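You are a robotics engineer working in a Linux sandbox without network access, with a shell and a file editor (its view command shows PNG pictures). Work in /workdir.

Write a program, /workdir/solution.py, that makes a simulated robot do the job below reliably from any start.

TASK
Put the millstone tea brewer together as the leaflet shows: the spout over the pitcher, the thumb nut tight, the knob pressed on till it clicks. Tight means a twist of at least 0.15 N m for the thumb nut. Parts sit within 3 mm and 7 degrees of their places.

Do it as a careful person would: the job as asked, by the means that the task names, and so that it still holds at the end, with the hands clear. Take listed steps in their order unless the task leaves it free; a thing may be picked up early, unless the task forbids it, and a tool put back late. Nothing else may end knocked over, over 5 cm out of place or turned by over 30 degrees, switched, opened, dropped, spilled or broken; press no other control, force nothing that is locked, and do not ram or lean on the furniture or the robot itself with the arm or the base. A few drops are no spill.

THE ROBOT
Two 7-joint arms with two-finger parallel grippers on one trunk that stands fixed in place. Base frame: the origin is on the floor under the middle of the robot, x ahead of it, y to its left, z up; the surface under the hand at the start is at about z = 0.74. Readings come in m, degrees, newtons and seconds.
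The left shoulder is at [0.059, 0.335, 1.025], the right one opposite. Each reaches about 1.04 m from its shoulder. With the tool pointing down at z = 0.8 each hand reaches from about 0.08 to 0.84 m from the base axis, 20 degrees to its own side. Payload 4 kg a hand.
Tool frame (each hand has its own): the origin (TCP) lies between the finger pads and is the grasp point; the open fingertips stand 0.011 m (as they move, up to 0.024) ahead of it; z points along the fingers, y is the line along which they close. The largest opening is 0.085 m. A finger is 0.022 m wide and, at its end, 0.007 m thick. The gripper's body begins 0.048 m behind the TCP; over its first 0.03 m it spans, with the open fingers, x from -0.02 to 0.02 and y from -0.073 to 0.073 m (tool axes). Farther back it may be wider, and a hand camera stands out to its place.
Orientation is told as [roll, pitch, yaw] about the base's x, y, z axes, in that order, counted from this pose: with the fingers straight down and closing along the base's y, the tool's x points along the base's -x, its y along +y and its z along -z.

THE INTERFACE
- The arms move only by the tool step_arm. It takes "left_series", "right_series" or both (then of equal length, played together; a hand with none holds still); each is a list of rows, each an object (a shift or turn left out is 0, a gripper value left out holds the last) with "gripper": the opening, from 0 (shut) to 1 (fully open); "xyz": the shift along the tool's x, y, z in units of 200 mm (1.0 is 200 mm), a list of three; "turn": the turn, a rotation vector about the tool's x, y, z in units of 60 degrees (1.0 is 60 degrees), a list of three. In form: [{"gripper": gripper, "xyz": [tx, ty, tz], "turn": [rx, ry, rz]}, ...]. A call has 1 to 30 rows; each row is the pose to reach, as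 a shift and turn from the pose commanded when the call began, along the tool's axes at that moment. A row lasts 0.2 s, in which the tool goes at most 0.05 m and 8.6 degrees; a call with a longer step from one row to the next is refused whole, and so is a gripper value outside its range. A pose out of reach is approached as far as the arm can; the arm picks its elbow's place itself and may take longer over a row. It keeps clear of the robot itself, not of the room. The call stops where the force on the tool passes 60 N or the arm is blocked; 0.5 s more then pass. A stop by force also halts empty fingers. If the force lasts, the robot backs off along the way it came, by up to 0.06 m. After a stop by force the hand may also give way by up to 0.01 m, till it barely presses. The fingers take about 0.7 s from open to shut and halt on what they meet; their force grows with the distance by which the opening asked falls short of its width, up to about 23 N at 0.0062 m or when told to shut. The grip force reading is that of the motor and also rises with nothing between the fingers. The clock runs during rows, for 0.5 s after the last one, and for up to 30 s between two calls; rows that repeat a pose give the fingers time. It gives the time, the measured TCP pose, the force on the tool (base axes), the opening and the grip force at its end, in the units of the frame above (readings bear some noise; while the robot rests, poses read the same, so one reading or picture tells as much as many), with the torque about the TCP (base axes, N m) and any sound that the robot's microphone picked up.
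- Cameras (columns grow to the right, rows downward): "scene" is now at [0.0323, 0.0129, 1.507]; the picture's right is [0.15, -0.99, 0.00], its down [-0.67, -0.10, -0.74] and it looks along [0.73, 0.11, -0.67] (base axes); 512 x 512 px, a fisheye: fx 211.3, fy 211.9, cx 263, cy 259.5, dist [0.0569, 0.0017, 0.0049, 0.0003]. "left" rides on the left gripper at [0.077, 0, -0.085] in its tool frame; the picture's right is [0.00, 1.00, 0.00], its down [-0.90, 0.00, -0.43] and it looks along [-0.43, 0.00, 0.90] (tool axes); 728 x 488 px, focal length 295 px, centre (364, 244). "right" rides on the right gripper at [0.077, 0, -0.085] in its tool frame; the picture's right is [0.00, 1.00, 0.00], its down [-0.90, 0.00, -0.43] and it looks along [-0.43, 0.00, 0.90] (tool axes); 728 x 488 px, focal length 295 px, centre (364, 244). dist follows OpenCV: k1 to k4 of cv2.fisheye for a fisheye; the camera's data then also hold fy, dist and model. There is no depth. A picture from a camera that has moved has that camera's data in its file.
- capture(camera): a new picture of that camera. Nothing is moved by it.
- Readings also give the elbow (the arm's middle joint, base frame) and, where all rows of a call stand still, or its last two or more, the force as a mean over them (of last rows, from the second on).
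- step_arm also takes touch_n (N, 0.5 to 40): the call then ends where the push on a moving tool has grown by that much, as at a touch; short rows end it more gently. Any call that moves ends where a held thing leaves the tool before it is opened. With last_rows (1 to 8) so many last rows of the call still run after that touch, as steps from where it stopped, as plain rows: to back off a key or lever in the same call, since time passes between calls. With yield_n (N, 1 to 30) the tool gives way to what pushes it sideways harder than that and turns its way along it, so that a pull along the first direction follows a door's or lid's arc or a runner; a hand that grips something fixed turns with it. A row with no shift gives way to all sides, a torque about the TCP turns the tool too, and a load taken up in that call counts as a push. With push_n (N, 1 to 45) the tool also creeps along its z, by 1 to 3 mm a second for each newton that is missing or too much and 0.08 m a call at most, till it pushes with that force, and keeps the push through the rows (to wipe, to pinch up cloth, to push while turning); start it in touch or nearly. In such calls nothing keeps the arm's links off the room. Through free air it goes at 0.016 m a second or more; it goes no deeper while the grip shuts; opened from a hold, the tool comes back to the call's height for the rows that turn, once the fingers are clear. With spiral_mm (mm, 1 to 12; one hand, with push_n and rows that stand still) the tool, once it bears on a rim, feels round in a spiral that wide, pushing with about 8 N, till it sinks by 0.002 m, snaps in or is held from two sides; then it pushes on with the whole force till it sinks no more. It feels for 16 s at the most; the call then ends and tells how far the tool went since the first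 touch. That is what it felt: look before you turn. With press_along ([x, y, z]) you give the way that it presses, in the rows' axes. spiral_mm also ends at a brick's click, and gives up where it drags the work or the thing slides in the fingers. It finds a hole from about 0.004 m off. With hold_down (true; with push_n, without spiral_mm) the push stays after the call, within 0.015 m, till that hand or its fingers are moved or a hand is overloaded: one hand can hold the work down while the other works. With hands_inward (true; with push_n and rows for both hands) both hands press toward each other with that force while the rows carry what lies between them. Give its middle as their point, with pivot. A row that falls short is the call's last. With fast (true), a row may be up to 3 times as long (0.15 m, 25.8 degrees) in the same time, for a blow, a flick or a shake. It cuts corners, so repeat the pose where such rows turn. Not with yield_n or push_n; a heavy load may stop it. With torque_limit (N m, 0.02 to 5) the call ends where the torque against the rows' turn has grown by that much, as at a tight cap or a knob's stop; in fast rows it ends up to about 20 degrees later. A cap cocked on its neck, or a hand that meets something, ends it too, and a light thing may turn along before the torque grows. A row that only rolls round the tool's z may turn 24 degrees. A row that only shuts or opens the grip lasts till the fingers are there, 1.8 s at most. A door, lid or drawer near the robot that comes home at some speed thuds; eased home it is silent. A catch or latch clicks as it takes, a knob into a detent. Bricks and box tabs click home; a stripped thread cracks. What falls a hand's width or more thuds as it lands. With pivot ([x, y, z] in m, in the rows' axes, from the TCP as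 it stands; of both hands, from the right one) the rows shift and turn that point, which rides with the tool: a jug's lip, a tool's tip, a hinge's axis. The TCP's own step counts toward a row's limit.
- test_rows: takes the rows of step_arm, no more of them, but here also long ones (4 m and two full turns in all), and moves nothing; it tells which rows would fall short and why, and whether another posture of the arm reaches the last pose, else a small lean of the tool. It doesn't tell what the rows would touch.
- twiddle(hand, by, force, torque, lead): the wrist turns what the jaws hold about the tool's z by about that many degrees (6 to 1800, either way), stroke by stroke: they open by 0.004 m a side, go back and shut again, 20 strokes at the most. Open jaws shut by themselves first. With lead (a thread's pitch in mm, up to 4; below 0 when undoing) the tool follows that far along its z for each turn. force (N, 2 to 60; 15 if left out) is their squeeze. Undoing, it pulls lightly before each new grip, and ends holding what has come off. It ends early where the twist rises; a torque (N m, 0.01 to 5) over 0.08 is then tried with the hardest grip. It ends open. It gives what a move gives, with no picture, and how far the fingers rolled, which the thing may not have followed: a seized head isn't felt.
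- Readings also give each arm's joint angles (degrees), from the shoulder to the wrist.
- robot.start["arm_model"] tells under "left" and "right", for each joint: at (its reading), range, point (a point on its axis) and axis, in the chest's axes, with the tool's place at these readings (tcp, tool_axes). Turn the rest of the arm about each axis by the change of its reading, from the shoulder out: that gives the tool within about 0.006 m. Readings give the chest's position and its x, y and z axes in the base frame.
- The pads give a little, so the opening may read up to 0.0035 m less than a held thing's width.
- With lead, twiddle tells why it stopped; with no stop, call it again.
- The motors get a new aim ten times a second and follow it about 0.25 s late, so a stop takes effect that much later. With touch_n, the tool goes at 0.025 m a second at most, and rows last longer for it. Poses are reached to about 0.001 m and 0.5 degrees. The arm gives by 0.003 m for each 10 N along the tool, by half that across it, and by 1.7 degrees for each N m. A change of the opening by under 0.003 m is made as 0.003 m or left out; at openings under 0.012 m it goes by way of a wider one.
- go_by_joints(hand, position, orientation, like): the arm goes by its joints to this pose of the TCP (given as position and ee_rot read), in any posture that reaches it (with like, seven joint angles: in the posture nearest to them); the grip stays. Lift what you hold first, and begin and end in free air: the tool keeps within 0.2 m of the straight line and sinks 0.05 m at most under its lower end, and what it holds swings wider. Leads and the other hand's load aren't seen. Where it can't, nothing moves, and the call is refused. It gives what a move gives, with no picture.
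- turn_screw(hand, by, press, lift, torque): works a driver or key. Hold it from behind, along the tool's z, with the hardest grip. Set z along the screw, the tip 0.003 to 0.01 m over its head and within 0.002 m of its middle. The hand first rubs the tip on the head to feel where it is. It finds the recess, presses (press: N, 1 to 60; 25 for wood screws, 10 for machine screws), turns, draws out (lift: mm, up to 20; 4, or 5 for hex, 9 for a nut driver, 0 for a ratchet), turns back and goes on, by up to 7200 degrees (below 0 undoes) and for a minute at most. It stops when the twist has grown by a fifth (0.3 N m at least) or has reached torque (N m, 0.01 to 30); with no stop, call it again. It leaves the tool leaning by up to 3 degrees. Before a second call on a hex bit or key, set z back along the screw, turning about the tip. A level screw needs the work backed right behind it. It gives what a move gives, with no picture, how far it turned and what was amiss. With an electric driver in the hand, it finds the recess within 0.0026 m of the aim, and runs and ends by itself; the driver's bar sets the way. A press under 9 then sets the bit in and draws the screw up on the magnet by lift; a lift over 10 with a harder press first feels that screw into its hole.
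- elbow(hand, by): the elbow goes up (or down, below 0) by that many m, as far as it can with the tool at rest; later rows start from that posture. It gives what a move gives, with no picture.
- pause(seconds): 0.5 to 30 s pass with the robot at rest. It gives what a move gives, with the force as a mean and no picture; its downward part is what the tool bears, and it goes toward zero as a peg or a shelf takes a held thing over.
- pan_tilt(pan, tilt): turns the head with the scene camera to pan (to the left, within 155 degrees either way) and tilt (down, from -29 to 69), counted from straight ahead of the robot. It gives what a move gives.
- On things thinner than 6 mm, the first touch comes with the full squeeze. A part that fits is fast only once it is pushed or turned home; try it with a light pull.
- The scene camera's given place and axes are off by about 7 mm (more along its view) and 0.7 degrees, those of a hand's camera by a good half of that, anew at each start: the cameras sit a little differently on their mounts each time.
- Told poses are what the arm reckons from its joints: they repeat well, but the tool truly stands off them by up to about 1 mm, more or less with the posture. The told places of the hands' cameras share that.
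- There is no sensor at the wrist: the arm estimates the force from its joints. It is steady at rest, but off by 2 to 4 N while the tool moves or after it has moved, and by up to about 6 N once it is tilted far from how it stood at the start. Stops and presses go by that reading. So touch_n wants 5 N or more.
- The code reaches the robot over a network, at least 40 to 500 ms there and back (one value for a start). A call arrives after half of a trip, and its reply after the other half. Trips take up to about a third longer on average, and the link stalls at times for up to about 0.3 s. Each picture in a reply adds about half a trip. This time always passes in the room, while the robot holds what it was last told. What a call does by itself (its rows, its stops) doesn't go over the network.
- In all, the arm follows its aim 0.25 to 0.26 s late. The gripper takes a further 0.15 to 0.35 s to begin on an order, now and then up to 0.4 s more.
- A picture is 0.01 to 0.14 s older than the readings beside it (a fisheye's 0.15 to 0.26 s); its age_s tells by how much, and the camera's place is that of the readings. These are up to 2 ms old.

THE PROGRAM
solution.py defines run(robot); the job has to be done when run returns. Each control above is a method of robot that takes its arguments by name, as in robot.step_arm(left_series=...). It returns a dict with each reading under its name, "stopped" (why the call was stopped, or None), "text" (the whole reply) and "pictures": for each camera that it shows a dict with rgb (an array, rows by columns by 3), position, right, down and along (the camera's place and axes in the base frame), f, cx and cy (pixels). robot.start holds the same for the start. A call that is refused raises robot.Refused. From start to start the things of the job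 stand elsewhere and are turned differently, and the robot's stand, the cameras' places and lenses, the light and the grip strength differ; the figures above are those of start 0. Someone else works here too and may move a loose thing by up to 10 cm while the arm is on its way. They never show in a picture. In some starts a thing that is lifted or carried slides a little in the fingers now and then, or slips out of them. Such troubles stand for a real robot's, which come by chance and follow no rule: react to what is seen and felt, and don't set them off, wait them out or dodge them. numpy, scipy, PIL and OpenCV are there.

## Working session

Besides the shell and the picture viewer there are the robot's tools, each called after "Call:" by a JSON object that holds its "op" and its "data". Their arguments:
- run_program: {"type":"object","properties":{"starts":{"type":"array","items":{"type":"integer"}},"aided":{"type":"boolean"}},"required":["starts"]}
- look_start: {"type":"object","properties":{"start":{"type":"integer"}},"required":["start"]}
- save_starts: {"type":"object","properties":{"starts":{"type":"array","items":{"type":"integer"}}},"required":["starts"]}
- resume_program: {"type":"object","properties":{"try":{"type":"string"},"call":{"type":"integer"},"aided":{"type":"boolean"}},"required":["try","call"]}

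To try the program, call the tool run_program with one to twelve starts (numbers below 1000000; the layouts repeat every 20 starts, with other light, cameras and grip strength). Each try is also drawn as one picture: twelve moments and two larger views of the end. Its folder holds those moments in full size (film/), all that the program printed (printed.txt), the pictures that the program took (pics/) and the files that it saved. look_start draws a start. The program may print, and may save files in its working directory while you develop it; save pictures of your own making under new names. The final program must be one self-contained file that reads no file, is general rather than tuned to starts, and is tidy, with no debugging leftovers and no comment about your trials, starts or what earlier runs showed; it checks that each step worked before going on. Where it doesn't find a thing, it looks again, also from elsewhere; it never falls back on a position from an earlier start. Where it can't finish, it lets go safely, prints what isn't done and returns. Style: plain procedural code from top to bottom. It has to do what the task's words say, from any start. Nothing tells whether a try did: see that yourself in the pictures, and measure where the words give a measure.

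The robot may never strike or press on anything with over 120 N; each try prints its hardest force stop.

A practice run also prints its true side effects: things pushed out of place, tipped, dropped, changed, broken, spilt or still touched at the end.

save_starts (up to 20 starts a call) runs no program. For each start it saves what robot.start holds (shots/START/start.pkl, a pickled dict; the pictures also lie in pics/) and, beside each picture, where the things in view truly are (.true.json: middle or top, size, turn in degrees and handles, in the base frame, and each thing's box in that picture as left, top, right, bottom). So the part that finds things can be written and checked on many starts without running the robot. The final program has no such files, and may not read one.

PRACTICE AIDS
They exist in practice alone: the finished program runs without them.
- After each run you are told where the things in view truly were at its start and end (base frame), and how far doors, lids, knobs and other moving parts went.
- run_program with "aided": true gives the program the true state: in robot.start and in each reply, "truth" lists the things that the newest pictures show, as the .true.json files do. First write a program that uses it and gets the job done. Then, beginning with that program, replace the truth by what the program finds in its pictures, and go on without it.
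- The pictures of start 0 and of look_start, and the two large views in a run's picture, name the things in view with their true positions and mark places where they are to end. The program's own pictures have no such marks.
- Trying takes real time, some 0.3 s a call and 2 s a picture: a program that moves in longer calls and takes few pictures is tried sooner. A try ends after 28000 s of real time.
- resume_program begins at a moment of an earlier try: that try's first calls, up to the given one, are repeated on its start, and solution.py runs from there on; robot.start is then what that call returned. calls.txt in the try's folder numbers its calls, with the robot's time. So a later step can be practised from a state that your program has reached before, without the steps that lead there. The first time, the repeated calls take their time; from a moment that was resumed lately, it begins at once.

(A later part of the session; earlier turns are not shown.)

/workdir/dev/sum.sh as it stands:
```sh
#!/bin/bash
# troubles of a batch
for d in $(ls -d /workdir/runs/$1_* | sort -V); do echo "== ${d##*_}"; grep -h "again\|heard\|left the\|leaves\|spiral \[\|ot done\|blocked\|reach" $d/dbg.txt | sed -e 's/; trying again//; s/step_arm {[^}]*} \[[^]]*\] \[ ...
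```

Call:
{"op": "run_program", "data": {"starts": [21,30,33,22,23,24,27,28,29,35,36,38], "aided": true}}

```text
start 21: the program ran to its end; ended at 541 s after 296 calls; force stops 2, the hardest at 60 N; side effects: none; picture: runs/019_start21/film.png
truly, at the start (base frame, m): brewer base middle [0.514, 0.036, 0.749], turned -37.0 degrees; brewer pillar middle [0.475, 0.243, 0.788], turned -151.0 degrees; brewer pitcher middle [0.416, 0.168, 0.764], turned -61.0 degrees; brewer cup middle [0.654, 0.061, 0.754], turned -47.0 degrees; spouted mill bed middle [0.303, 0.111, 0.75], turned 22.0 degrees; nylon washer middle [0.443, -0.053, 0.768], turned 120.0 degrees; millstone bowl middle [0.693, -0.035, 0.771], turned 133.0 degrees; crank handle middle [0.603, 0.085, 0.766], turned -133.0 degrees; infuser basket middle [0.637, -0.207, 0.758], turned -42.0 degrees; millstone lid middle [0.715, -0.137, 0.752], turned 44.0 degrees; thumb nut middle [0.34, 0.154, 0.746], turned -30.0 degrees; lid knob middle [0.359, 0.196, 0.75], turned -35.0 degrees; brewer leaflet middle [0.686, 0.198, 0.886], turned -45.0 degrees; parts holder middle [0.464, -0.09, 0.757], turned -60.0 degrees; boxed cup pair middle [0.746, -0.343, 0.759], turned -45.0 degrees; oolong packet middle [0.817, -0.272, 0.757], turned -41.0 degrees
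truly, at the end (base frame, m): brewer base middle [0.514, 0.036, 0.749], turned -37.0 degrees; brewer pillar middle [0.462, 0.075, 0.796], turned -125.0 degrees; brewer pitcher middle [0.526, 0.026, 0.778], turned -126.0 degrees; brewer cup middle [0.578, -0.011, 0.768], turned -13.0 degrees; spouted mill bed middle [0.469, 0.085, 0.832], turned 55.0 degrees; nylon washer middle [0.462, 0.074, 0.83], turned 109.0 degrees; millstone bowl middle [0.693, -0.035, 0.771], turned 133.0 degrees; crank handle middle [0.603, 0.085, 0.766], turned -133.0 degrees; infuser basket middle [0.637, -0.207, 0.758], turned -42.0 degrees; millstone lid middle [0.715, -0.137, 0.752], turned 44.0 degrees; thumb nut middle [0.462, 0.075, 0.839], turned -27.0 degrees; lid knob middle [0.359, 0.196, 0.75], turned -35.0 degrees
EXC IndexError('index 0 is out of bounds for axis 0 with size 0')
real 692 cpu 44 done 6 Traceback (most recent call last):
  File "solution.py", lin

start 30: the program ran to its end; ended at 950 s after 620 calls; force stops 0; side effects: none; picture: runs/019_start30/film.png
truly, at the start (base frame, m): brewer base middle [0.554, 0.023, 0.749], turned -84.0 degrees; brewer pillar middle [0.661, 0.075, 0.788], turned 135.0 degrees; brewer pitcher middle [0.654, 0.265, 0.764], turned -134.0 degrees; brewer cup middle [0.636, -0.139, 0.754], turned 95.0 degrees; spouted mill bed middle [0.479, 0.235, 0.75], turned 77.0 degrees; nylon washer middle [0.44, 0.107, 0.768], turned 93.0 degrees; millstone bowl middle [0.553, -0.233, 0.771], turned 18.0 degrees; crank handle middle [0.652, -0.053, 0.766], turned -51.0 degrees; infuser basket middle [0.424, -0.064, 0.758], turned 68.0 degrees; millstone lid middle [0.452, -0.238, 0.752], turned -19.0 degrees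; thumb nut middle [0.633, 0.199, 0.746], turned -110.0 degrees; lid knob middle [0.585, 0.199, 0.75], turned -1.0 degrees; oolong packet middle [0.535, -0.37, 0.757], turned -86.0 degrees; boxed cup pair middle [0.435, -0.37, 0.759], turned -90.0 degrees; boxed caddy middle [0.635, -0.37, 0.76], turned -86.0 degrees; parts holder middle [0.442, 0.065, 0.757], turned -87.0 degrees
truly, at the end (base frame, m): brewer base middle [0.554, 0.023, 0.749], turned -84.0 degrees; brewer pillar middle [0.547, 0.087, 0.796], turned -174.0 degrees; brewer pitcher middle [0.556, 0.006, 0.778], turned -172.0 degrees; brewer cup middle [0.563, -0.057, 0.768], turned 101.0 degrees; spouted mill bed middle [0.546, 0.099, 0.832], turned 96.0 degrees; millstone bowl middle [0.536, 0.088, 0.859], turned 168.0 degrees; crank handle middle [0.504, 0.095, 0.894], turned -39.0 degrees; infuser basket middle [0.547, 0.086, 0.88], turned 89.0 degrees; millstone lid middle [0.547, 0.086, 0.904], turned 4.0 degrees; lid knob middle [0.547, 0.086, 0.918], turned -14.0 degrees; shipping carton back bottom flap middle [0.451, -0.715, 0.751], turned to 0.0 degrees (shut 90.0, open 0.0); shipping carton front bottom flap middle [0.451, -0.575, 0.742], turned to 0.0 degrees (shut 90.0, open 0.0); shipping carton left bottom flap middle [0.455, -0.545, 0.748], turned to 0.0 degrees (shut 90.0, open 0.0); shipping carton back wall middle [0.535, -0.715, 0.751], turned to 178.0 degrees (shut 90.0, open 0.0); shipping carton left wall middle [0.535, -0.545, 0.748], turned to 2.0 degrees (shut 90.0, open 0.0); boxed cup pair middle [0.435, -0.37, 0.759], turned -90.0 degrees
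truly, parts that move: shipping carton left wall turns from 90 (shut) to 0 (open) degrees: 2 at the start, 2 to 2 on the way, 2 at the end; shipping carton back bottom flap turns from 90 (shut) to 0 (open) degrees: 0 at the start, 0 to 0 on the way, 0 at the end; shipping carton front bottom flap turns from 90 (shut) to 0 (open) degrees: 0 at the start, 0 to 0 on the way, 0 at the end; shipping carton left bottom flap turns from 90 (shut) to 0 (open) degrees: 0 at the start, 0 to 0 on the way, 0 at the end; shipping carton back wall turns from 90 (shut) to 0 (open) degrees: 178 at the start, 178 to 178 on the way, 178 at the end; shipping carton left top flap turns from 90 (shut) to 0 (open) degrees: 0 at the start, 0 to 0 on the way, 0 at the end
real 1157 cpu 91 done 11 The brewer is put together.

start 33: the program ran to its end; ended at 823 s after 560 calls; force stops 0; side effects: none; picture: runs/019_start33/film.png
truly, at the start (base frame, m): brewer base middle [0.406, 0.099, 0.749], turned -87.0 degrees; brewer pillar middle [0.505, 0.314, 0.788], turned 107.0 degrees; brewer pitcher middle [0.417, 0.266, 0.764], turned 159.0 degrees; brewer cup middle [0.446, -0.068, 0.754], turned -103.0 degrees; spouted mill bed middle [0.297, 0.3, 0.75], turned 0.0 degrees; nylon washer middle [0.309, 0.132, 0.768], turned 93.0 degrees; millstone bowl middle [0.373, -0.162, 0.771], turned -23.0 degrees; crank handle middle [0.326, -0.002, 0.766], turned 171.0 degrees; infuser basket middle [0.27, -0.043, 0.758], turned -92.0 degrees; millstone lid middle [0.23, -0.143, 0.752], turned 5.0 degrees; thumb nut middle [0.232, 0.171, 0.746], turned -93.0 degrees; lid knob middle [0.487, 0.243, 0.75], turned -45.0 degrees; brewer leaflet middle [0.616, 0.057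, 0.886], turned -86.0 degrees; boxed caddy middle [0.485, -0.32, 0.76], turned -86.0 degrees; oolong packet middle [0.385, -0.32, 0.757], turned -86.0 degrees; parts holder middle [0.311, 0.09, 0.757], turned -87.0 degrees
truly, at the end (base frame, m): brewer base middle [0.406, 0.099, 0.749], turned -87.0 degrees; brewer pillar middle [0.403, 0.163, 0.796], turned -176.0 degrees; brewer pitcher middle [0.407, 0.082, 0.778], turned -177.0 degrees; brewer cup middle [0.41, 0.018, 0.768], turned -101.0 degrees; spouted mill bed middle [0.403, 0.175, 0.832], turned 94.0 degrees; nylon washer middle [0.404, 0.163, 0.83], turned 105.0 degrees; millstone bowl middle [0.392, 0.161, 0.859], turned -169.0 degrees; millstone lid middle [0.404, 0.164, 0.904], turned 7.0 degrees; thumb nut middle [0.403, 0.163, 0.839], turned -139.0 degrees; shipping carton back bottom flap middle [0.301, -0.665, 0.751], turned to 0.0 degrees (shut 90.0, open 0.0); shipping carton back wall middle [0.385, -0.665, 0.751], turned to 178.0 degrees (shut 90.0, open 0.0); shipping carton front bottom flap middle [0.301, -0.525, 0.742], turned to 0.0 degrees (shut 90.0, open 0.0); shipping carton left bottom flap middle [0.305, -0.495, 0.748], turned to 0.0 degrees (shut 90.0, open 0.0); shipping carton back top flap middle [0.469, -0.665, 0.751], turned to 0.0 degrees (shut 90.0, open 0.0); shipping carton left wall middle [0.385, -0.495, 0.748], turned to 2.0 degrees (shut 90.0, open 0.0); shipping carton front top flap middle [0.469, -0.525, 0.742], turned to 0.0 degrees (shut 90.0, open 0.0)
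truly, parts that move: shipping carton back bottom flap turns from 90 (shut) to 0 (open) degrees: 0 at the start, 0 to 0 on the way, 0 at the end; shipping carton back wall turns from 90 (shut) to 0 (open) degrees: 178 at the start, 178 to 178 on the way, 178 at the end; shipping carton front bottom flap turns from 90 (shut) to 0 (open) degrees: 0 at the start, 0 to 0 on the way, 0 at the end; shipping carton left bottom flap turns from 90 (shut) to 0 (open) degrees: 0 at the start, 0 to 0 on the way, 0 at the end; shipping carton left wall turns from 90 (shut) to 0 (open) degrees: 2 at the start, 2 to 2 on the way, 2 at the end; shipping carton back top flap turns from 90 (shut) to 0 (open) degrees: 0 at the start, 0 to 0 on the way, 0 at the end; shipping carton front top flap turns from 90 (shut) to 0 (open) degrees: 0 at the start, 0 to 0 on the way, 0 at the end
real 1051 cpu 72 done 11 The brewer is put together.

start 22: the program ran to its end; ended at 769 s after 509 calls; force stops 0; side effects: none; picture: runs/019_start22/film.png
truly, at the start (base frame, m): brewer base middle [0.508, 0.213, 0.749], turned -86.0 degrees; brewer pillar middle [0.606, 0.28, 0.788], turned -15.0 degrees; brewer pitcher middle [0.59, 0.404, 0.764], turned -26.0 degrees; brewer cup middle [0.608, 0.111, 0.754], turned 89.0 degrees; spouted mill bed middle [0.354, 0.39, 0.75], turned -83.0 degrees; nylon washer middle [0.397, 0.27, 0.768], turned 88.0 degrees; millstone bowl middle [0.567, -0.021, 0.771], turned 111.0 degrees; crank handle middle [0.415, 0.036, 0.766], turned -85.0 degrees; infuser basket middle [0.354, 0.104, 0.758], turned 105.0 degrees; millstone lid middle [0.37, -0.029, 0.752], turned 133.0 degrees; thumb nut middle [0.343, 0.209, 0.746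], turned 146.0 degrees; lid knob middle [0.478, 0.403, 0.75], turned -117.0 degrees; parts holder middle [0.395, 0.228, 0.757], turned -92.0 degrees; oolong packet middle [0.485, -0.22, 0.757], turned -86.0 degrees; boxed cup pair middle [0.385, -0.22, 0.759], turned -90.0 degrees; boxed caddy middle [0.585, -0.22, 0.76], turned -86.0 degrees
truly, at the end (base frame, m): brewer base middle [0.508, 0.213, 0.749], turned -86.0 degrees; brewer pillar middle [0.503, 0.277, 0.796], turned 6.0 degrees; brewer pitcher middle [0.509, 0.198, 0.778], turned -174.0 degrees; brewer cup middle [0.514, 0.134, 0.768], turned 143.0 degrees; spouted mill bed middle [0.502, 0.289, 0.832], turned 95.0 degrees; millstone bowl middle [0.492, 0.277, 0.859], turned -179.0 degrees; crank handle middle [0.459, 0.276, 0.894], turned -54.0 degrees; infuser basket middle [0.503, 0.277, 0.88], turned 136.0 degrees; millstone lid middle [0.503, 0.276, 0.904], turned -179.0 degrees; lid knob middle [0.503, 0.276, 0.918], turned -145.0 degrees; shipping carton back bottom flap middle [0.401, -0.565, 0.751], turned to 0.0 degrees (shut 90.0, open 0.0); shipping carton back wall middle [0.485, -0.565, 0.751], turned to 178.0 degrees (shut 90.0, open 0.0); red tape gun middle [0.479, -0.79, 0.769], turned 0.0 degrees; shipping carton front bottom flap middle [0.401, -0.425, 0.742], turned to 0.0 degrees (shut 90.0, open 0.0); shipping carton back top flap middle [0.569, -0.565, 0.751], turned to 0.0 degrees (shut 90.0, open 0.0); shipping carton left bottom flap middle [0.405, -0.395, 0.748], turned to 0.0 degrees (shut 90.0, open 0.0)
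truly, parts that move: shipping carton back bottom flap turns from 90 (shut) to 0 (open) degrees: 0 at the start, 0 to 0 on the way, 0 at the end; shipping carton back wall turns from 90 (shut) to 0 (open) degrees: 178 at the start, 178 to 178 on the way, 178 at the end; shipping carton front bottom flap turns from 90 (shut) to 0 (open) degrees: 0 at the start, 0 to 0 on the way, 0 at the end; shipping carton back top flap turns from 90 (shut) to 0 (open) degrees: 0 at the start, 0 to 0 on the way, 0 at the end; shipping carton left bottom flap turns from 90 (shut) to 0 (open) degrees: 0 at the start, 0 to 0 on the way, 0 at the end
real 941 cpu 65 done 11 The brewer is put together.

start 23: the program ran to its end; ended at 863 s after 521 calls; force stops 0; side effects: none; picture: runs/019_start23/film.png
truly, at the start (base frame, m): brewer base middle [0.472, 0.12, 0.749], turned -91.0 degrees; brewer pillar middle [0.544, 0.282, 0.788], turned 49.0 degrees; brewer pitcher middle [0.466, 0.292, 0.764], turned -91.0 degrees; brewer cup middle [0.568, 0.044, 0.754], turned 90.0 degrees; spouted mill bed middle [0.296, 0.335, 0.75], turned -31.0 degrees; nylon washer middle [0.331, 0.204, 0.768], turned 89.0 degrees; millstone bowl middle [0.473, -0.063, 0.771], turned 162.0 degrees; crank handle middle [0.382, 0.039, 0.766], turned -169.0 degrees; infuser basket middle [0.312, 0.028, 0.758], turned -127.0 degrees; millstone lid middle [0.345, -0.145, 0.752], turned 30.0 degrees; thumb nut middle [0.411, 0.374, 0.746], turned -174.0 degrees; lid knob middle [0.396, -0.069, 0.75], turned -8.0 degrees; boxed caddy middle [0.535, -0.27, 0.76], turned -86.0 degrees; oolong packet middle [0.435, -0.27, 0.757], turned -86.0 degrees; parts holder middle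 [0.33, 0.162, 0.757], turned -91.0 degrees; brewer leaflet middle [0.675, 0.155, 0.886], turned -90.0 degrees
truly, at the end (base frame, m): brewer base middle [0.472, 0.12, 0.749], turned -91.0 degrees; brewer pitcher middle [0.473, 0.103, 0.778], turned -179.0 degrees; brewer cup middle [0.471, 0.039, 0.768], turned 138.0 degrees; spouted mill bed middle [0.485, 0.184, 0.832], turned 1.0 degrees; millstone bowl middle [0.463, 0.177, 0.859], turned -150.0 degrees; crank handle middle [0.435, 0.161, 0.894], turned -149.0 degrees; millstone lid middle [0.473, 0.183, 0.904], turned 70.0 degrees; lid knob middle [0.473, 0.183, 0.918], turned 23.0 degrees; shipping carton back bottom flap middle [0.351, -0.615, 0.751], turned to 0.0 degrees (shut 90.0, open 0.0); shipping carton back wall middle [0.435, -0.615, 0.751], turned to 178.0 degrees (shut 90.0, open 0.0); shipping carton front bottom flap middle [0.351, -0.475, 0.742], turned to 0.0 degrees (shut 90.0, open 0.0); shipping carton back top flap middle [0.519, -0.615, 0.751], turned to 0.0 degrees (shut 90.0, open 0.0); shipping carton left bottom flap middle [0.355, -0.445, 0.748], turned to 0.0 degrees (shut 90.0, open 0.0); red tape gun middle [0.429, -0.84, 0.769], turned 0.0 degrees; shipping carton left wall middle [0.435, -0.445, 0.748], turned to 2.0 degrees (shut 90.0, open 0.0); shipping carton left top flap middle [0.515, -0.445, 0.748], turned to 0.0 degrees (shut 90.0, open 0.0)
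truly, parts that move: shipping carton back bottom flap turns from 90 (shut) to 0 (open) degrees: 0 at the start, 0 to 0 on the way, 0 at the end; shipping carton back wall turns from 90 (shut) to 0 (open) degrees: 178 at the start, 178 to 178 on the way, 178 at the end; shipping carton front bottom flap turns from 90 (shut) to 0 (open) degrees: 0 at the start, 0 to 0 on the way, 0 at the end; shipping carton back top flap turns from 90 (shut) to 0 (open) degrees: 0 at the start, 0 to 0 on the way, 0 at the end; shipping carton left bottom flap turns from 90 (shut) to 0 (open) degrees: 0 at the start, 0 to 0 on the way, 0 at the end; shipping carton left wall turns from 90 (shut) to 0 (open) degrees: 2 at the start, 2 to 2 on the way, 2 at the end; shipping carton left top flap turns from 90 (shut) to 0 (open) degrees: 0 at the start, 0 to 0 on the way, 0 at the end
real 1039 cpu 68 done 11 The brewer is put together.

start 24: the program ran to its end; ended at 964 s after 635 calls; force stops 0; side effects: none; picture: runs/019_start24/film.png
truly, at the start (base frame, m): brewer base middle [0.515, 0.205, 0.749], turned -90.0 degrees; brewer pillar middle [0.519, 0.366, 0.788], turned 160.0 degrees; brewer pitcher middle [0.598, 0.396, 0.764], turned 71.0 degrees; brewer cup middle [0.539, 0.037, 0.754], turned 16.0 degrees; spouted mill bed middle [0.403, 0.393, 0.75], turned 86.0 degrees; nylon washer middle [0.391, 0.273, 0.768], turned 86.0 degrees; millstone bowl middle [0.573, -0.057, 0.771], turned -106.0 degrees; crank handle middle [0.54, 0.433, 0.766], turned 135.0 degrees; infuser basket middle [0.403, 0.075, 0.758], turned 75.0 degrees; millstone lid middle [0.372, -0.038, 0.752], turned -137.0 degrees; thumb nut middle [0.322, 0.13, 0.746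], turned 111.0 degrees; lid knob middle [0.607, 0.248, 0.75], turned 68.0 degrees; oolong packet middle [0.485, -0.22, 0.757], turned -86.0 degrees; boxed cup pair middle [0.385, -0.22, 0.759], turned -90.0 degrees; boxed caddy middle [0.585, -0.22, 0.76], turned -86.0 degrees; parts holder middle [0.388, 0.231, 0.757], turned -94.0 degrees
truly, at the end (base frame, m): brewer base middle [0.515, 0.205, 0.749], turned -90.0 degrees; brewer pillar middle [0.515, 0.269, 0.796], turned -180.0 degrees; brewer pitcher middle [0.516, 0.189, 0.778], turned 179.0 degrees; brewer cup middle [0.515, 0.125, 0.768], turned 28.0 degrees; spouted mill bed middle [0.515, 0.281, 0.832], turned 89.0 degrees; millstone bowl middle [0.503, 0.269, 0.859], turned 179.0 degrees; crank handle middle [0.47, 0.27, 0.894], turned 115.0 degrees; millstone lid middle [0.515, 0.269, 0.904], turned -94.0 degrees; lid knob middle [0.515, 0.269, 0.918], turned 97.0 degrees; shipping carton back bottom flap middle [0.401, -0.565, 0.751], turned to 0.0 degrees (shut 90.0, open 0.0); shipping carton back wall middle [0.485, -0.565, 0.751], turned to 178.0 degrees (shut 90.0, open 0.0); red tape gun middle [0.479, -0.79, 0.769], turned 0.0 degrees; shipping carton front bottom flap middle [0.401, -0.425, 0.742], turned to 0.0 degrees (shut 90.0, open 0.0); shipping carton back top flap middle [0.569, -0.565, 0.751], turned to 0.0 degrees (shut 90.0, open 0.0); shipping carton left bottom flap middle [0.405, -0.395, 0.748], turned to 0.0 degrees (shut 90.0, open 0.0); shipping carton left wall middle [0.485, -0.395, 0.748], turned to 2.0 degrees (shut 90.0, open 0.0)
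truly, parts that move: shipping carton back bottom flap turns from 90 (shut) to 0 (open) degrees: 0 at the start, 0 to 0 on the way, 0 at the end; shipping carton back wall turns from 90 (shut) to 0 (open) degrees: 178 at the start, 178 to 178 on the way, 178 at the end; shipping carton front bottom flap turns from 90 (shut) to 0 (open) degrees: 0 at the start, 0 to 0 on the way, 0 at the end; shipping carton back top flap turns from 90 (shut) to 0 (open) degrees: 0 at the start, 0 to 0 on the way, 0 at the end; shipping carton left bottom flap turns from 90 (shut) to 0 (open) degrees: 0 at the start, 0 to 0 on the way, 0 at the end; shipping carton left wall turns from 90 (shut) to 0 (open) degrees: 2 at the start, 2 to 2 on the way, 2 at the end
real 1205 cpu 98 done 11 The brewer is put together.

start 27: the program ran to its end; ended at 775 s after 505 calls; force stops 0; side effects: none; picture: runs/019_start27/film.png
truly, at the start (base frame, m): brewer base middle [0.405, 0.217, 0.749], turned -88.0 degrees; brewer pillar middle [0.503, 0.25, 0.788], turned 43.0 degrees; brewer pitcher middle [0.426, 0.401, 0.764], turned -149.0 degrees; brewer cup middle [0.466, 0.048, 0.754], turned 101.0 degrees; spouted mill bed middle [0.291, 0.409, 0.75], turned 90.0 degrees; nylon washer middle [0.299, 0.308, 0.768], turned 93.0 degrees; millstone bowl middle [0.477, -0.05, 0.771], turned 74.0 degrees; crank handle middle [0.296, 0.173, 0.766], turned 86.0 degrees; infuser basket middle [0.288, 0.111, 0.758], turned -27.0 degrees; millstone lid middle [0.389, 0.021, 0.752], turned 0.0 degrees; thumb nut middle [0.279, 0.026, 0.746], turned 48.0 degrees; lid knob middle [0.331, -0.009, 0.75], turned 0.0 degrees; brewer leaflet middle [0.626, 0.17, 0.886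], turned -91.0 degrees; parts holder middle [0.301, 0.266, 0.757], turned -87.0 degrees; boxed caddy middle [0.485, -0.22, 0.76], turned -86.0 degrees; oolong packet middle [0.385, -0.22, 0.757], turned -86.0 degrees
truly, at the end (base frame, m): brewer base middle [0.405, 0.217, 0.749], turned -89.0 degrees; brewer pitcher middle [0.405, 0.201, 0.778], turned -179.0 degrees; brewer cup middle [0.407, 0.138, 0.768], turned 111.0 degrees; spouted mill bed middle [0.403, 0.294, 0.832], turned 93.0 degrees; millstone bowl middle [0.391, 0.28, 0.859], turned -176.0 degrees; crank handle middle [0.359, 0.278, 0.894], turned 147.0 degrees; infuser basket middle [0.404, 0.281, 0.88], turned 7.0 degrees; millstone lid middle [0.404, 0.28, 0.904], turned 30.0 degrees; lid knob middle [0.404, 0.28, 0.918], turned 44.0 degrees; shipping carton back bottom flap middle [0.301, -0.565, 0.751], turned to 0.0 degrees (shut 90.0, open 0.0); shipping carton back wall middle [0.385, -0.565, 0.751], turned to 178.0 degrees (shut 90.0, open 0.0); red tape gun middle [0.379, -0.79, 0.769], turned 0.0 degrees; shipping carton back top flap middle [0.469, -0.565, 0.751], turned to 0.0 degrees (shut 90.0, open 0.0); shipping carton front bottom flap middle [0.301, -0.425, 0.742], turned to 0.0 degrees (shut 90.0, open 0.0); shipping carton middle [0.385, -0.425, 0.742], turned -90.0 degrees; shipping carton left bottom flap middle [0.305, -0.395, 0.748], turned to 0.0 degrees (shut 90.0, open 0.0)
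truly, parts that move: shipping carton back bottom flap turns from 90 (shut) to 0 (open) degrees: 0 at the start, 0 to 0 on the way, 0 at the end; shipping carton back wall turns from 90 (shut) to 0 (open) degrees: 178 at the start, 178 to 178 on the way, 178 at the end; shipping carton back top flap turns from 90 (shut) to 0 (open) degrees: 0 at the start, 0 to 0 on the way, 0 at the end; shipping carton front bottom flap turns from 90 (shut) to 0 (open) degrees: 0 at the start, 0 to 0 on the way, 0 at the end; shipping carton left bottom flap turns from 90 (shut) to 0 (open) degrees: 0 at the start, 0 to 0 on the way, 0 at the end
real 930 cpu 65 done 11 The brewer is put together.

start 28: the program ran to its end; ended at 929 s after 600 calls; force stops 0; side effects: none; picture: runs/019_start28/film.png
truly, at the start (base frame, m): brewer base middle [0.387, 0.134, 0.749], turned -94.0 degrees; brewer pillar middle [0.397, 0.335, 0.788], turned -93.0 degrees; brewer pitcher middle [0.504, 0.326, 0.764], turned -98.0 degrees; brewer cup middle [0.492, 0.005, 0.754], turned 167.0 degrees; spouted mill bed middle [0.28, 0.353, 0.75], turned 86.0 degrees; nylon washer middle [0.286, 0.248, 0.768], turned 64.0 degrees; millstone bowl middle [0.529, -0.115, 0.771], turned -20.0 degrees; crank handle middle [0.478, 0.189, 0.766], turned -137.0 degrees; infuser basket middle [0.275, 0.057, 0.758], turned 72.0 degrees; millstone lid middle [0.415, -0.129, 0.752], turned -154.0 degrees; thumb nut middle [0.271, -0.043, 0.746], turned 149.0 degrees; lid knob middle [0.496, 0.264, 0.75], turned -20.0 degrees; boxed caddy middle [0.485, -0.27, 0.76], turned -86.0 degrees; oolong packet middle [0.385, -0.27, 0.757], turned -86.0 degrees; brewer leaflet middle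 [0.625, 0.155, 0.886], turned -90.0 degrees; boxed cup pair middle [0.285, -0.27, 0.759], turned -90.0 degrees
truly, at the end (base frame, m): brewer base middle [0.387, 0.134, 0.749], turned -94.0 degrees; brewer pitcher middle [0.387, 0.118, 0.778], turned 175.0 degrees; brewer cup middle [0.382, 0.054, 0.768], turned 142.0 degrees; spouted mill bed middle [0.403, 0.197, 0.832], turned -4.0 degrees; millstone bowl middle [0.38, 0.195, 0.859], turned -164.0 degrees; crank handle middle [0.348, 0.186, 0.894], turned -71.0 degrees; infuser basket middle [0.391, 0.197, 0.88], turned 111.0 degrees; millstone lid middle [0.392, 0.196, 0.904], turned -118.0 degrees; lid knob middle [0.392, 0.196, 0.918], turned -37.0 degrees; shipping carton back bottom flap middle [0.301, -0.615, 0.751], turned to 0.0 degrees (shut 90.0, open 0.0); shipping carton back wall middle [0.385, -0.615, 0.751], turned to 178.0 degrees (shut 90.0, open 0.0); shipping carton back top flap middle [0.469, -0.615, 0.751], turned to 0.0 degrees (shut 90.0, open 0.0); red tape gun middle [0.379, -0.84, 0.769], turned 0.0 degrees; shipping carton front bottom flap middle [0.301, -0.475, 0.742], turned to 0.0 degrees (shut 90.0, open 0.0); shipping carton middle [0.385, -0.475, 0.742], turned -90.0 degrees; shipping carton left bottom flap middle [0.305, -0.445, 0.748], turned to 0.0 degrees (shut 90.0, open 0.0)
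truly, parts that move: shipping carton back bottom flap turns from 90 (shut) to 0 (open) degrees: 0 at the start, 0 to 0 on the way, 0 at the end; shipping carton back wall turns from 90 (shut) to 0 (open) degrees: 178 at the start, 178 to 178 on the way, 178 at the end; shipping carton back top flap turns from 90 (shut) to 0 (open) degrees: 0 at the start, 0 to 0 on the way, 0 at the end; shipping carton front bottom flap turns from 90 (shut) to 0 (open) degrees: 0 at the start, 0 to 0 on the way, 0 at the end; shipping carton left bottom flap turns from 90 (shut) to 0 (open) degrees: 0 at the start, 0 to 0 on the way, 0 at the end
real 1245 cpu 86 done 11 The brewer is put together.

start 29: the program ran to its end; ended at 970 s after 638 calls; force stops 0; side effects: none; picture: runs/019_start29/film.png
truly, at the start (base frame, m): brewer base middle [0.401, 0.081, 0.749], turned -93.0 degrees; brewer pillar middle [0.425, 0.298, 0.788], turned -125.0 degrees; brewer pitcher middle [0.501, 0.121, 0.764], turned -87.0 degrees; brewer cup middle [0.508, -0.004, 0.754], turned 83.0 degrees; spouted mill bed middle [0.313, 0.275, 0.75], turned -3.0 degrees; nylon washer middle [0.278, 0.171, 0.768], turned 89.0 degrees; millstone bowl middle [0.465, -0.135, 0.771], turned 28.0 degrees; crank handle middle [0.349, -0.205, 0.766], turned -132.0 degrees; infuser basket middle [0.276, 0.011, 0.758], turned 98.0 degrees; millstone lid middle [0.355, -0.141, 0.752], turned 89.0 degrees; thumb nut middle [0.222, 0.14, 0.746], turned -145.0 degrees; lid knob middle [0.517, 0.256, 0.75], turned -159.0 degrees; brewer leaflet middle [0.625, 0.105, 0.886], turned -90.0 degrees; parts holder middle [0.278, 0.129, 0.757], turned -91.0 degrees; oolong packet middle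 [0.385, -0.32, 0.757], turned -86.0 degrees; boxed caddy middle [0.485, -0.32, 0.76], turned -86.0 degrees
truly, at the end (base frame, m): brewer base middle [0.401, 0.081, 0.749], turned -93.0 degrees; brewer pitcher middle [0.4, 0.064, 0.778], turned 179.0 degrees; brewer cup middle [0.395, 0.001, 0.768], turned 129.0 degrees; spouted mill bed middle [0.416, 0.145, 0.832], turned -1.0 degrees; millstone bowl middle [0.394, 0.139, 0.859], turned -151.0 degrees; crank handle middle [0.366, 0.123, 0.894], turned -106.0 degrees; millstone lid middle [0.404, 0.145, 0.904], turned 118.0 degrees; lid knob middle [0.404, 0.145, 0.918], turned -131.0 degrees; shipping carton back bottom flap middle [0.301, -0.665, 0.751], turned to 0.0 degrees (shut 90.0, open 0.0); shipping carton back wall middle [0.385, -0.665, 0.751], turned to 178.0 degrees (shut 90.0, open 0.0); shipping carton front bottom flap middle [0.301, -0.525, 0.742], turned to 0.0 degrees (shut 90.0, open 0.0); shipping carton left bottom flap middle [0.305, -0.495, 0.748], turned to 0.0 degrees (shut 90.0, open 0.0); shipping carton back top flap middle [0.469, -0.665, 0.751], turned to 0.0 degrees (shut 90.0, open 0.0); shipping carton left wall middle [0.385, -0.495, 0.748], turned to 2.0 degrees (shut 90.0, open 0.0); shipping carton front top flap middle [0.469, -0.525, 0.742], turned to 0.0 degrees (shut 90.0, open 0.0); shipping carton left top flap middle [0.465, -0.495, 0.748], turned to 0.0 degrees (shut 90.0, open 0.0)
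truly, parts that move: shipping carton back bottom flap turns from 90 (shut) to 0 (open) degrees: 0 at the start, 0 to 0 on the way, 0 at the end; shipping carton back wall turns from 90 (shut) to 0 (open) degrees: 178 at the start, 178 to 178 on the way, 178 at the end; shipping carton front bottom flap turns from 90 (shut) to 0 (open) degrees: 0 at the start, 0 to 0 on the way, 0 at the end; shipping carton left bottom flap turns from 90 (shut) to 0 (open) degrees: 0 at the start, 0 to 0 on the way, 0 at the end; shipping carton back top flap turns from 90 (shut) to 0 (open) degrees: 0 at the start, 0 to 0 on the way, 0 at the end; shipping carton left wall turns from 90 (shut) to 0 (open) degrees: 2 at the start, 2 to 2 on the way, 2 at the end; shipping carton front top flap turns from 90 (shut) to 0 (open) degrees: 0 at the start, 0 to 0 on the way, 0 at the end; shipping carton left top flap turns from 90 (shut) to 0 (open) degrees: 0 at the start, 0 to 0 on the way, 0 at the end
real 1208 cpu 83 done 10 Not done: pitcher

start 35: the program ran to its end; ended at 939 s after 545 calls; force stops 0; side effects: none; picture: runs/019_start35/film.png
truly, at the start (base frame, m): brewer base middle [0.41, 0.098, 0.749], turned -92.0 degrees; brewer pillar middle [0.513, 0.131, 0.788], turned -104.0 degrees; brewer pitcher middle [0.489, 0.296, 0.764], turned -84.0 degrees; brewer cup middle [0.509, 0.044, 0.754], turned 96.0 degrees; spouted mill bed middle [0.282, 0.294, 0.75], turned 76.0 degrees; nylon washer middle [0.296, 0.189, 0.768], turned 94.0 degrees; millstone bowl middle [0.441, -0.135, 0.771], turned -135.0 degrees; crank handle middle [0.285, -0.087, 0.766], turned -38.0 degrees; infuser basket middle [0.249, 0.02, 0.758], turned -3.0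 degrees; millstone lid middle [0.31, -0.158, 0.752], turned -82.0 degrees; thumb nut middle [0.311, -0.034, 0.746], turned 1.0 degrees; lid knob middle [0.424, 0.244, 0.75], turned 147.0 degrees; brewer leaflet middle [0.625, 0.105, 0.886], turned -90.0 degrees; boxed caddy middle [0.485, -0.32, 0.76], turned -86.0 degrees; oolong packet middle [0.385, -0.32, 0.757], turned -86.0 degrees; parts holder middle [0.299, 0.147, 0.757], turned -86.0 degrees
truly, at the end (base frame, m): brewer base middle [0.41, 0.098, 0.749], turned -92.0 degrees; brewer pitcher middle [0.41, 0.082, 0.778], turned 179.0 degrees; brewer cup middle [0.407, 0.019, 0.768], turned 154.0 degrees; spouted mill bed middle [0.413, 0.174, 0.832], turned 89.0 degrees; millstone bowl middle [0.401, 0.163, 0.859], turned 179.0 degrees; crank handle middle [0.368, 0.164, 0.894], turned -9.0 degrees; infuser basket middle [0.413, 0.163, 0.88], turned 26.0 degrees; millstone lid middle [0.413, 0.162, 0.904], turned -45.0 degrees; lid knob middle [0.413, 0.162, 0.918], turned 116.0 degrees; shipping carton back bottom flap middle [0.301, -0.665, 0.751], turned to 0.0 degrees (shut 90.0, open 0.0); shipping carton back wall middle [0.385, -0.665, 0.751], turned to 178.0 degrees (shut 90.0, open 0.0); shipping carton front bottom flap middle [0.301, -0.525, 0.742], turned to 0.0 degrees (shut 90.0, open 0.0); shipping carton left bottom flap middle [0.305, -0.495, 0.748], turned to 0.0 degrees (shut 90.0, open 0.0); shipping carton back top flap middle [0.469, -0.665, 0.751], turned to 0.0 degrees (shut 90.0, open 0.0); shipping carton left wall middle [0.385, -0.495, 0.748], turned to 2.0 degrees (shut 90.0, open 0.0); shipping carton front top flap middle [0.469, -0.525, 0.742], turned to 0.0 degrees (shut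 90.0, open 0.0)
truly, parts that move: shipping carton back bottom flap turns from 90 (shut) to 0 (open) degrees: 0 at the start, 0 to 0 on the way, 0 at the end; shipping carton back wall turns from 90 (shut) to 0 (open) degrees: 178 at the start, 178 to 178 on the way, 178 at the end; shipping carton front bottom flap turns from 90 (shut) to 0 (open) degrees: 0 at the start, 0 to 0 on the way, 0 at the end; shipping carton left bottom flap turns from 90 (shut) to 0 (open) degrees: 0 at the start, 0 to 0 on the way, 0 at the end; shipping carton back top flap turns from 90 (shut) to 0 (open) degrees: 0 at the start, 0 to 0 on the way, 0 at the end; shipping carton left wall turns from 90 (shut) to 0 (open) degrees: 2 at the start, 2 to 2 on the way, 2 at the end; shipping carton front top flap turns from 90 (shut) to 0 (open) degrees: 0 at the start, 0 to 0 on the way, 0 at the end
real 1101 cpu 73 done 11 The brewer is put together.

start 36: the program ran to its end; ended at 844 s after 580 calls; force stops 0; side effects: none; picture: runs/019_start36/film.png
truly, at the start (base frame, m): brewer base middle [0.515, 0.155, 0.749], turned -90.0 degrees; brewer pillar middle [0.53, 0.346, 0.788], turned 165.0 degrees; brewer pitcher middle [0.606, 0.358, 0.764], turned -177.0 degrees; brewer cup middle [0.614, 0.031, 0.754], turned 85.0 degrees; spouted mill bed middle [0.43, 0.367, 0.75], turned -86.0 degrees; nylon washer middle [0.354, 0.206, 0.768], turned 85.0 degrees; millstone bowl middle [0.514, -0.024, 0.771], turned -33.0 degrees; crank handle middle [0.453, -0.107, 0.766], turned 171.0 degrees; infuser basket middle [0.405, 0.042, 0.758], turned -174.0 degrees; millstone lid middle [0.399, -0.038, 0.752], turned -82.0 degrees; thumb nut middle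 [0.499, 0.183, 0.764], turned -85.0 degrees; lid knob middle [0.437, 0.165, 0.75], turned 124.0 degrees; boxed caddy middle [0.585, -0.27, 0.76], turned -86.0 degrees; oolong packet middle [0.485, -0.27, 0.757], turned -86.0 degrees; boxed cup pair middle [0.385, -0.27, 0.759], turned -90.0 degrees; brewer leaflet middle [0.727, 0.161, 0.886], turned -90.0 degrees
truly, at the end (base frame, m): brewer base middle [0.515, 0.155, 0.749], turned -90.0 degrees; brewer pillar middle [0.515, 0.219, 0.796], turned -179.0 degrees; brewer pitcher middle [0.516, 0.139, 0.778], turned 178.0 degrees; brewer cup middle [0.515, 0.075, 0.768], turned 145.0 degrees; spouted mill bed middle [0.515, 0.231, 0.832], turned 91.0 degrees; millstone bowl middle [0.504, 0.217, 0.859], turned -170.0 degrees; crank handle middle [0.472, 0.211, 0.894], turned -157.0 degrees; infuser basket middle [0.516, 0.219, 0.88], turned -145.0 degrees; millstone lid middle [0.516, 0.219, 0.904], turned -51.0 degrees; lid knob middle [0.516, 0.219, 0.918], turned 104.0 degrees; shipping carton back bottom flap middle [0.401, -0.615, 0.751], turned to 0.0 degrees (shut 90.0, open 0.0); shipping carton back wall middle [0.485, -0.615, 0.751], turned to 178.0 degrees (shut 90.0, open 0.0); shipping carton front bottom flap middle [0.401, -0.475, 0.742], turned to 0.0 degrees (shut 90.0, open 0.0); shipping carton left bottom flap middle [0.405, -0.445, 0.748], turned to 0.0 degrees (shut 90.0, open 0.0); red tape gun middle [0.479, -0.84, 0.769], turned 0.0 degrees; shipping carton back top flap middle [0.569, -0.615, 0.751], turned to 0.0 degrees (shut 90.0, open 0.0)
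truly, parts that move: shipping carton back bottom flap turns from 90 (shut) to 0 (open) degrees: 0 at the start, 0 to 0 on the way, 0 at the end; shipping carton back wall turns from 90 (shut) to 0 (open) degrees: 178 at the start, 178 to 178 on the way, 178 at the end; shipping carton front bottom flap turns from 90 (shut) to 0 (open) degrees: 0 at the start, 0 to 0 on the way, 0 at the end; shipping carton left bottom flap turns from 90 (shut) to 0 (open) degrees: 0 at the start, 0 to 0 on the way, 0 at the end; shipping carton back top flap turns from 90 (shut) to 0 (open) degrees: 0 at the start, 0 to 0 on the way, 0 at the end
real 1064 cpu 78 done 11 The brewer is put together.

start 38: the program ran to its end; ended at 858 s after 598 calls; force stops 0; side effects: none; picture: runs/019_start38/film.png
truly, at the start (base frame, m): brewer base middle [0.407, 0.045, 0.749], turned -92.0 degrees; brewer pillar middle [0.431, 0.29, 0.788], turned -45.0 degrees; brewer pitcher middle [0.512, 0.208, 0.764], turned -110.0 degrees; brewer cup middle [0.442, -0.108, 0.754], turned 86.0 degrees; spouted mill bed middle [0.307, 0.263, 0.75], turned 116.0 degrees; nylon washer middle [0.238, 0.089, 0.768], turned 93.0 degrees; millstone bowl middle [0.344, -0.224, 0.771], turned 130.0 degrees; crank handle middle [0.321, 0.147, 0.766], turned -49.0 degrees; infuser basket middle [0.275, -0.086, 0.758], turned -78.0 degrees; millstone lid middle [0.249, -0.21, 0.752], turned 93.0 degrees; thumb nut middle [0.238, 0.199, 0.746], turned -140.0 degrees; lid knob middle [0.517, -0.024, 0.75], turned 7.0 degrees; brewer leaflet middle [0.629, 0.023, 0.886], turned -90.0 degrees; boxed caddy middle [0.485, -0.37, 0.76], turned -86.0 degrees; oolong packet middle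 [0.385, -0.37, 0.757], turned -86.0 degrees; carton leaflet middle [0.625, -0.595, 0.886], turned -90.0 degrees
truly, at the end (base frame, m): brewer base middle [0.407, 0.045, 0.749], turned -92.0 degrees; brewer pitcher middle [0.407, 0.028, 0.778], turned 178.0 degrees; brewer cup middle [0.404, -0.036, 0.768], turned 95.0 degrees; spouted mill bed middle [0.422, 0.109, 0.832], turned 1.0 degrees; millstone bowl middle [0.401, 0.115, 0.859], turned 141.0 degrees; crank handle middle [0.376, 0.135, 0.894], turned 100.0 degrees; millstone lid middle [0.411, 0.108, 0.904], turned 132.0 degrees; lid knob middle [0.411, 0.108, 0.918], turned 17.0 degrees; shipping carton back bottom flap middle [0.301, -0.715, 0.751], turned to 0.0 degrees (shut 90.0, open 0.0); shipping carton back wall middle [0.385, -0.715, 0.751], turned to 178.0 degrees (shut 90.0, open 0.0); shipping carton front bottom flap middle [0.301, -0.575, 0.742], turned to 0.0 degrees (shut 90.0, open 0.0); shipping carton left bottom flap middle [0.305, -0.545, 0.748], turned to 0.0 degrees (shut 90.0, open 0.0); shipping carton left wall middle [0.385, -0.545, 0.748], turned to 2.0 degrees (shut 90.0, open 0.0); shipping carton back top flap middle [0.469, -0.715, 0.751], turned to 0.0 degrees (shut 90.0, open 0.0); shipping carton front top flap middle [0.469, -0.575, 0.742], turned to 0.0 degrees (shut 90.0, open 0.0); shipping carton left top flap middle [0.465, -0.545, 0.748], turned to 0.0 degrees (shut 90.0, open 0.0)
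truly, parts that move: shipping carton back bottom flap turns from 90 (shut) to 0 (open) degrees: 0 at the start, 0 to 0 on the way, 0 at the end; shipping carton back wall turns from 90 (shut) to 0 (open) degrees: 178 at the start, 178 to 178 on the way, 178 at the end; shipping carton front bottom flap turns from 90 (shut) to 0 (open) degrees: 0 at the start, 0 to 0 on the way, 0 at the end; shipping carton left bottom flap turns from 90 (shut) to 0 (open) degrees: 0 at the start, 0 to 0 on the way, 0 at the end; shipping carton left wall turns from 90 (shut) to 0 (open) degrees: 2 at the start, 2 to 2 on the way, 2 at the end; shipping carton back top flap turns from 90 (shut) to 0 (open) degrees: 0 at the start, 0 to 0 on the way, 0 at the end; shipping carton front top flap turns from 90 (shut) to 0 (open) degrees: 0 at the start, 0 to 0 on the way, 0 at the end; shipping carton left top flap turns from 90 (shut) to 0 (open) degrees: 0 at the start, 0 to 0 on the way, 0 at the end
real 1048 cpu 74 done 11 The brewer is put together.
```

View /workdir/runs/019_start30/film.png

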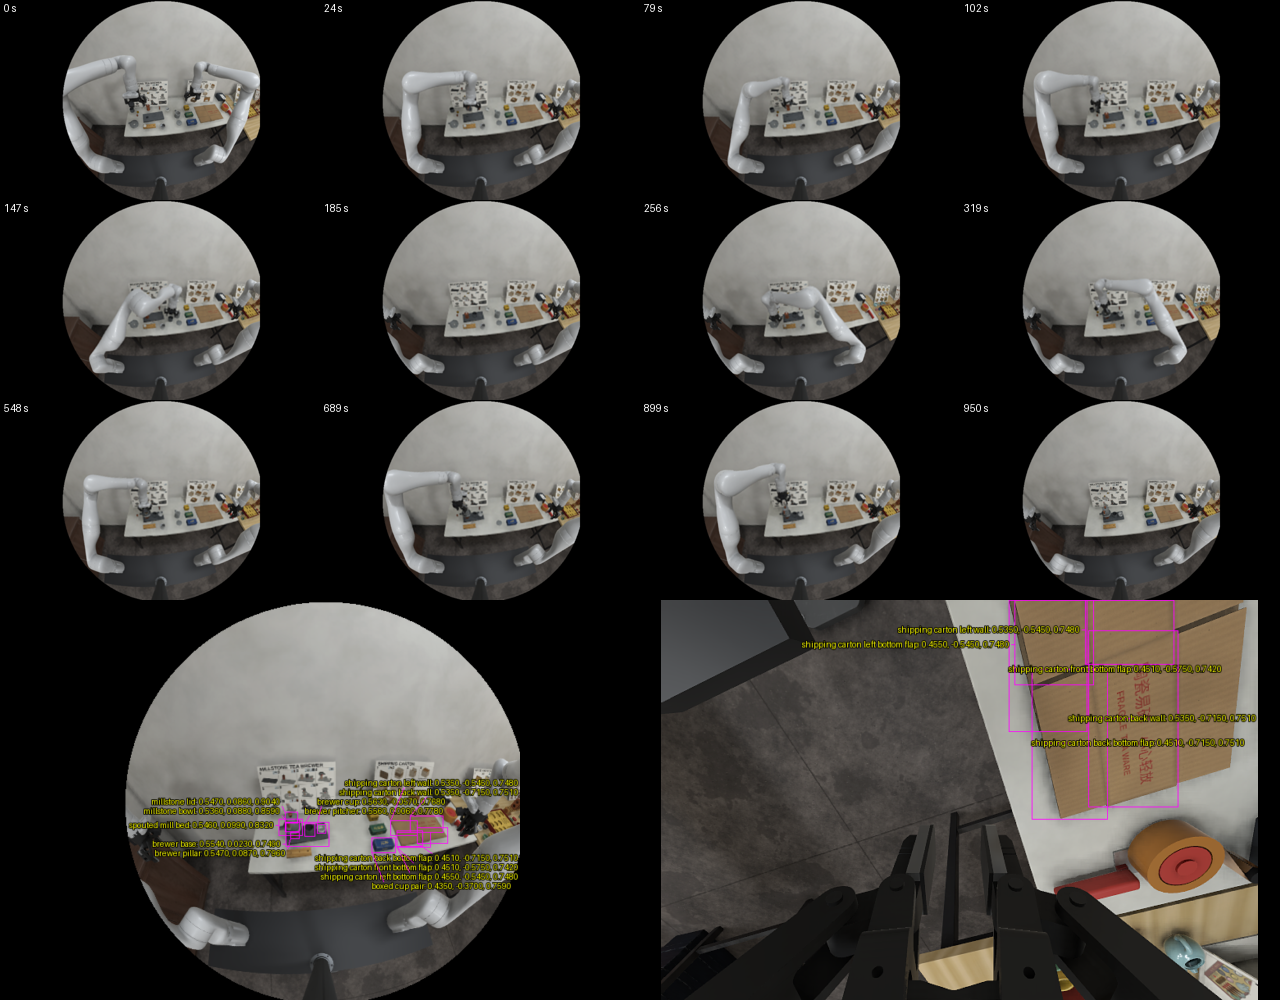

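```bash
cd /workdir && dev/sum.sh 019; grep -h "inspect bed" runs/019_start{30,23}/dbg.txt; tail -32 runs/019_start21/dbg.txt | cut -c1-330
```

```text
== start21
the left hand did not arrive: stopped in row 19 (left hand): the force on the tool passed its limit at 60 N (the readings are from after the stop); th;the left hand did not arrive: stopped in row 4 (left hand): the force on the tool passed its limit at 60 N (the readings are from after the stop); the;reach_for(hand, name, grasp);File "solution.py", line 1446, in reach_for;
== start22
#484  0.0 heard: snap;
== start23
#496  0.0 heard: snap;
== start24
#118  0.0112 stopped in row 12 (left hand): the held thing left the tool; the commanded pose is now the measured one;the pitcher slipped from the fingers;#460  0.02 stopped in row 5 (left hand): the held thing left the tool; the commanded pose is now the measured one;the lid slipped from the fingers;#610  0.0 heard: snap;
== start27
#479  0.0 heard: snap;
== start28
#342 v69 spiral [0.8 2.1 3.1 -0.3 -0.2 -0.8];#358 v72 spiral [-0.2 1. 3.4 -0.5 -0.1 -0.8];#374 v75 spiral [-0.5 1.8 3.6 -0.6 -0.1 -1.1];the bowl does not go into its seat;#575  0.0 heard: snap;
== start29
#93 v17 spiral [-1.1 -0.2 7.1 -0.3 -0.4 -1. ];#109 v20 spiral [1.8 -4.3 7.7 -0.1 -0.6 -1.7];#125 v23 spiral [0.2 1.4 6. -0.5 -0.8 1. ];the pillar does not go into its seat;the pillar is not where it was;#296 v59 spiral [0.5 -2.9 2.5 -0. -0.3 2.4];#613  0.0 heard: snap;Not done: pitcher;
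== start30
#438  0.0167 stopped in row 13 (left hand): the held thing left the tool; the commanded pose is now the measured one;the lid slipped from the fingers;#595  0.0 heard: snap;
== start33
#92  0.0411 the left tool went since the first touch: [-0.0003, -0.0002, -0.0085] | stopped in row 3 (left hand): it sank and bears again, or is held ;#92 v17 spiral [0.1 -0.4 -0. -0. -0.2 1.2];#304 v63 spiral [0.2 3.7 0.9 -0.1 -0.2 1.5];#534  0.0 heard: snap;
== start35
#91  0.0406 the left tool went since the first touch: [0.0009, 0.0048, -0.009] | stopped in row 3 (left hand): it sank and bears again, or is held fro;#91 v17 spiral [1.5 4.2 0.5 -0.3 -0.3 -2.2];#504  0.0 heard: snap;
== start36
the bed is not where it was;#555  0.0 heard: snap;
== start38
#445  0.0324 left hand out of reach, approached as far as the arm can: row 2 (row 2: the arm would meet the robot's body; short by 0.004 m and 0.0 deg;the left hand does not get to the handle;the knob is not where it was;#573  0.0 heard: snap | stopped in row 15 (left hand): touch;
#239 v50 inspect bed [-0.2 -0.1 0.3 0.1 -0.4 -0.5] 0.74 TE [0.2 1.1 -0.4] t0 y-0
#618 v127 inspect bed [0.2 0.5 1.7 -1.2 -1.1 -2.2] 0.72 TE [0.4 0.2 -1.5] t0 y-1
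#205 v44 inspect bed [0.4 0.3 -0.1 0.6 -0.8 0.1] 0.82 TE [0.1 -0.1 -0.1] t0 y-0
#519 v110 inspect bed [-0.2 -0.5 1.2 1.1 1.2 0.6] 0.73 TE [-0.8 0.6 -1. ] t0 y0
 reach_for(hand, name, grasp)
 ~~~~~~~~~^^^^^^^^^^^^^^^^^^^
 File "solution.py", line 1446, in reach_for
 tour(hand)
 ~~~~^^^^^^
 File "solution.py", line 1150, in tour
 views = look_over(hand, [(apply(WORLD["facing"], [x, y * SIDE[hand], 0]), wound) for x, y, wound in stops])
 File "solution.py", line 1137, in look_over
 views += look_from(hand, tools, FULL_OPENING, 25)
 ~~~~~~~~~^^^^^^^^^^^^^^^^^^^^^^^^^^^^^^^
 File "solution.py", line 1086, in look_from
 if try_travel(hand, tool, opening):
 ~~~~~~~~~~^^^^^^^^^^^^^^^^^^^^^
 File "solution.py", line 1047, in try_travel
 make_room(hand)
 ~~~~~~~~~^^^^^^
 File "solution.py", line 1073, in make_room
 travel(other, rest_pose(other))
 ~~~~~~^^^^^^^^^^^^^^^^^^^^^^^^^
 File "solution.py", line 1061, in travel
 if not try_travel(hand, goal, opening):
 ~~~~~~~~~~^^^^^^^^^^^^^^^^^^^^^
 File "solution.py", line 1050, in try_travel
 way = route(hand, goal, boxes)
 File "solution.py", line 1034, in route
 options = [(heights_along(hand, track, boxes, cloud, margin), track) for track in tracks(hand, goal, step)]
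 ~~~~~~~~~~~~~^^^^^^^^^^^^^^^^^^^^^^^^^^^^^^^^^^^
 File "solution.py", line 1024, in heights_along
 levels = [*levels, *np.arange(levels[0], min(ends), -8)]
 ~~~~~~^^^
IndexError: index 0 is out of bounds for axis 0 with size 0
```

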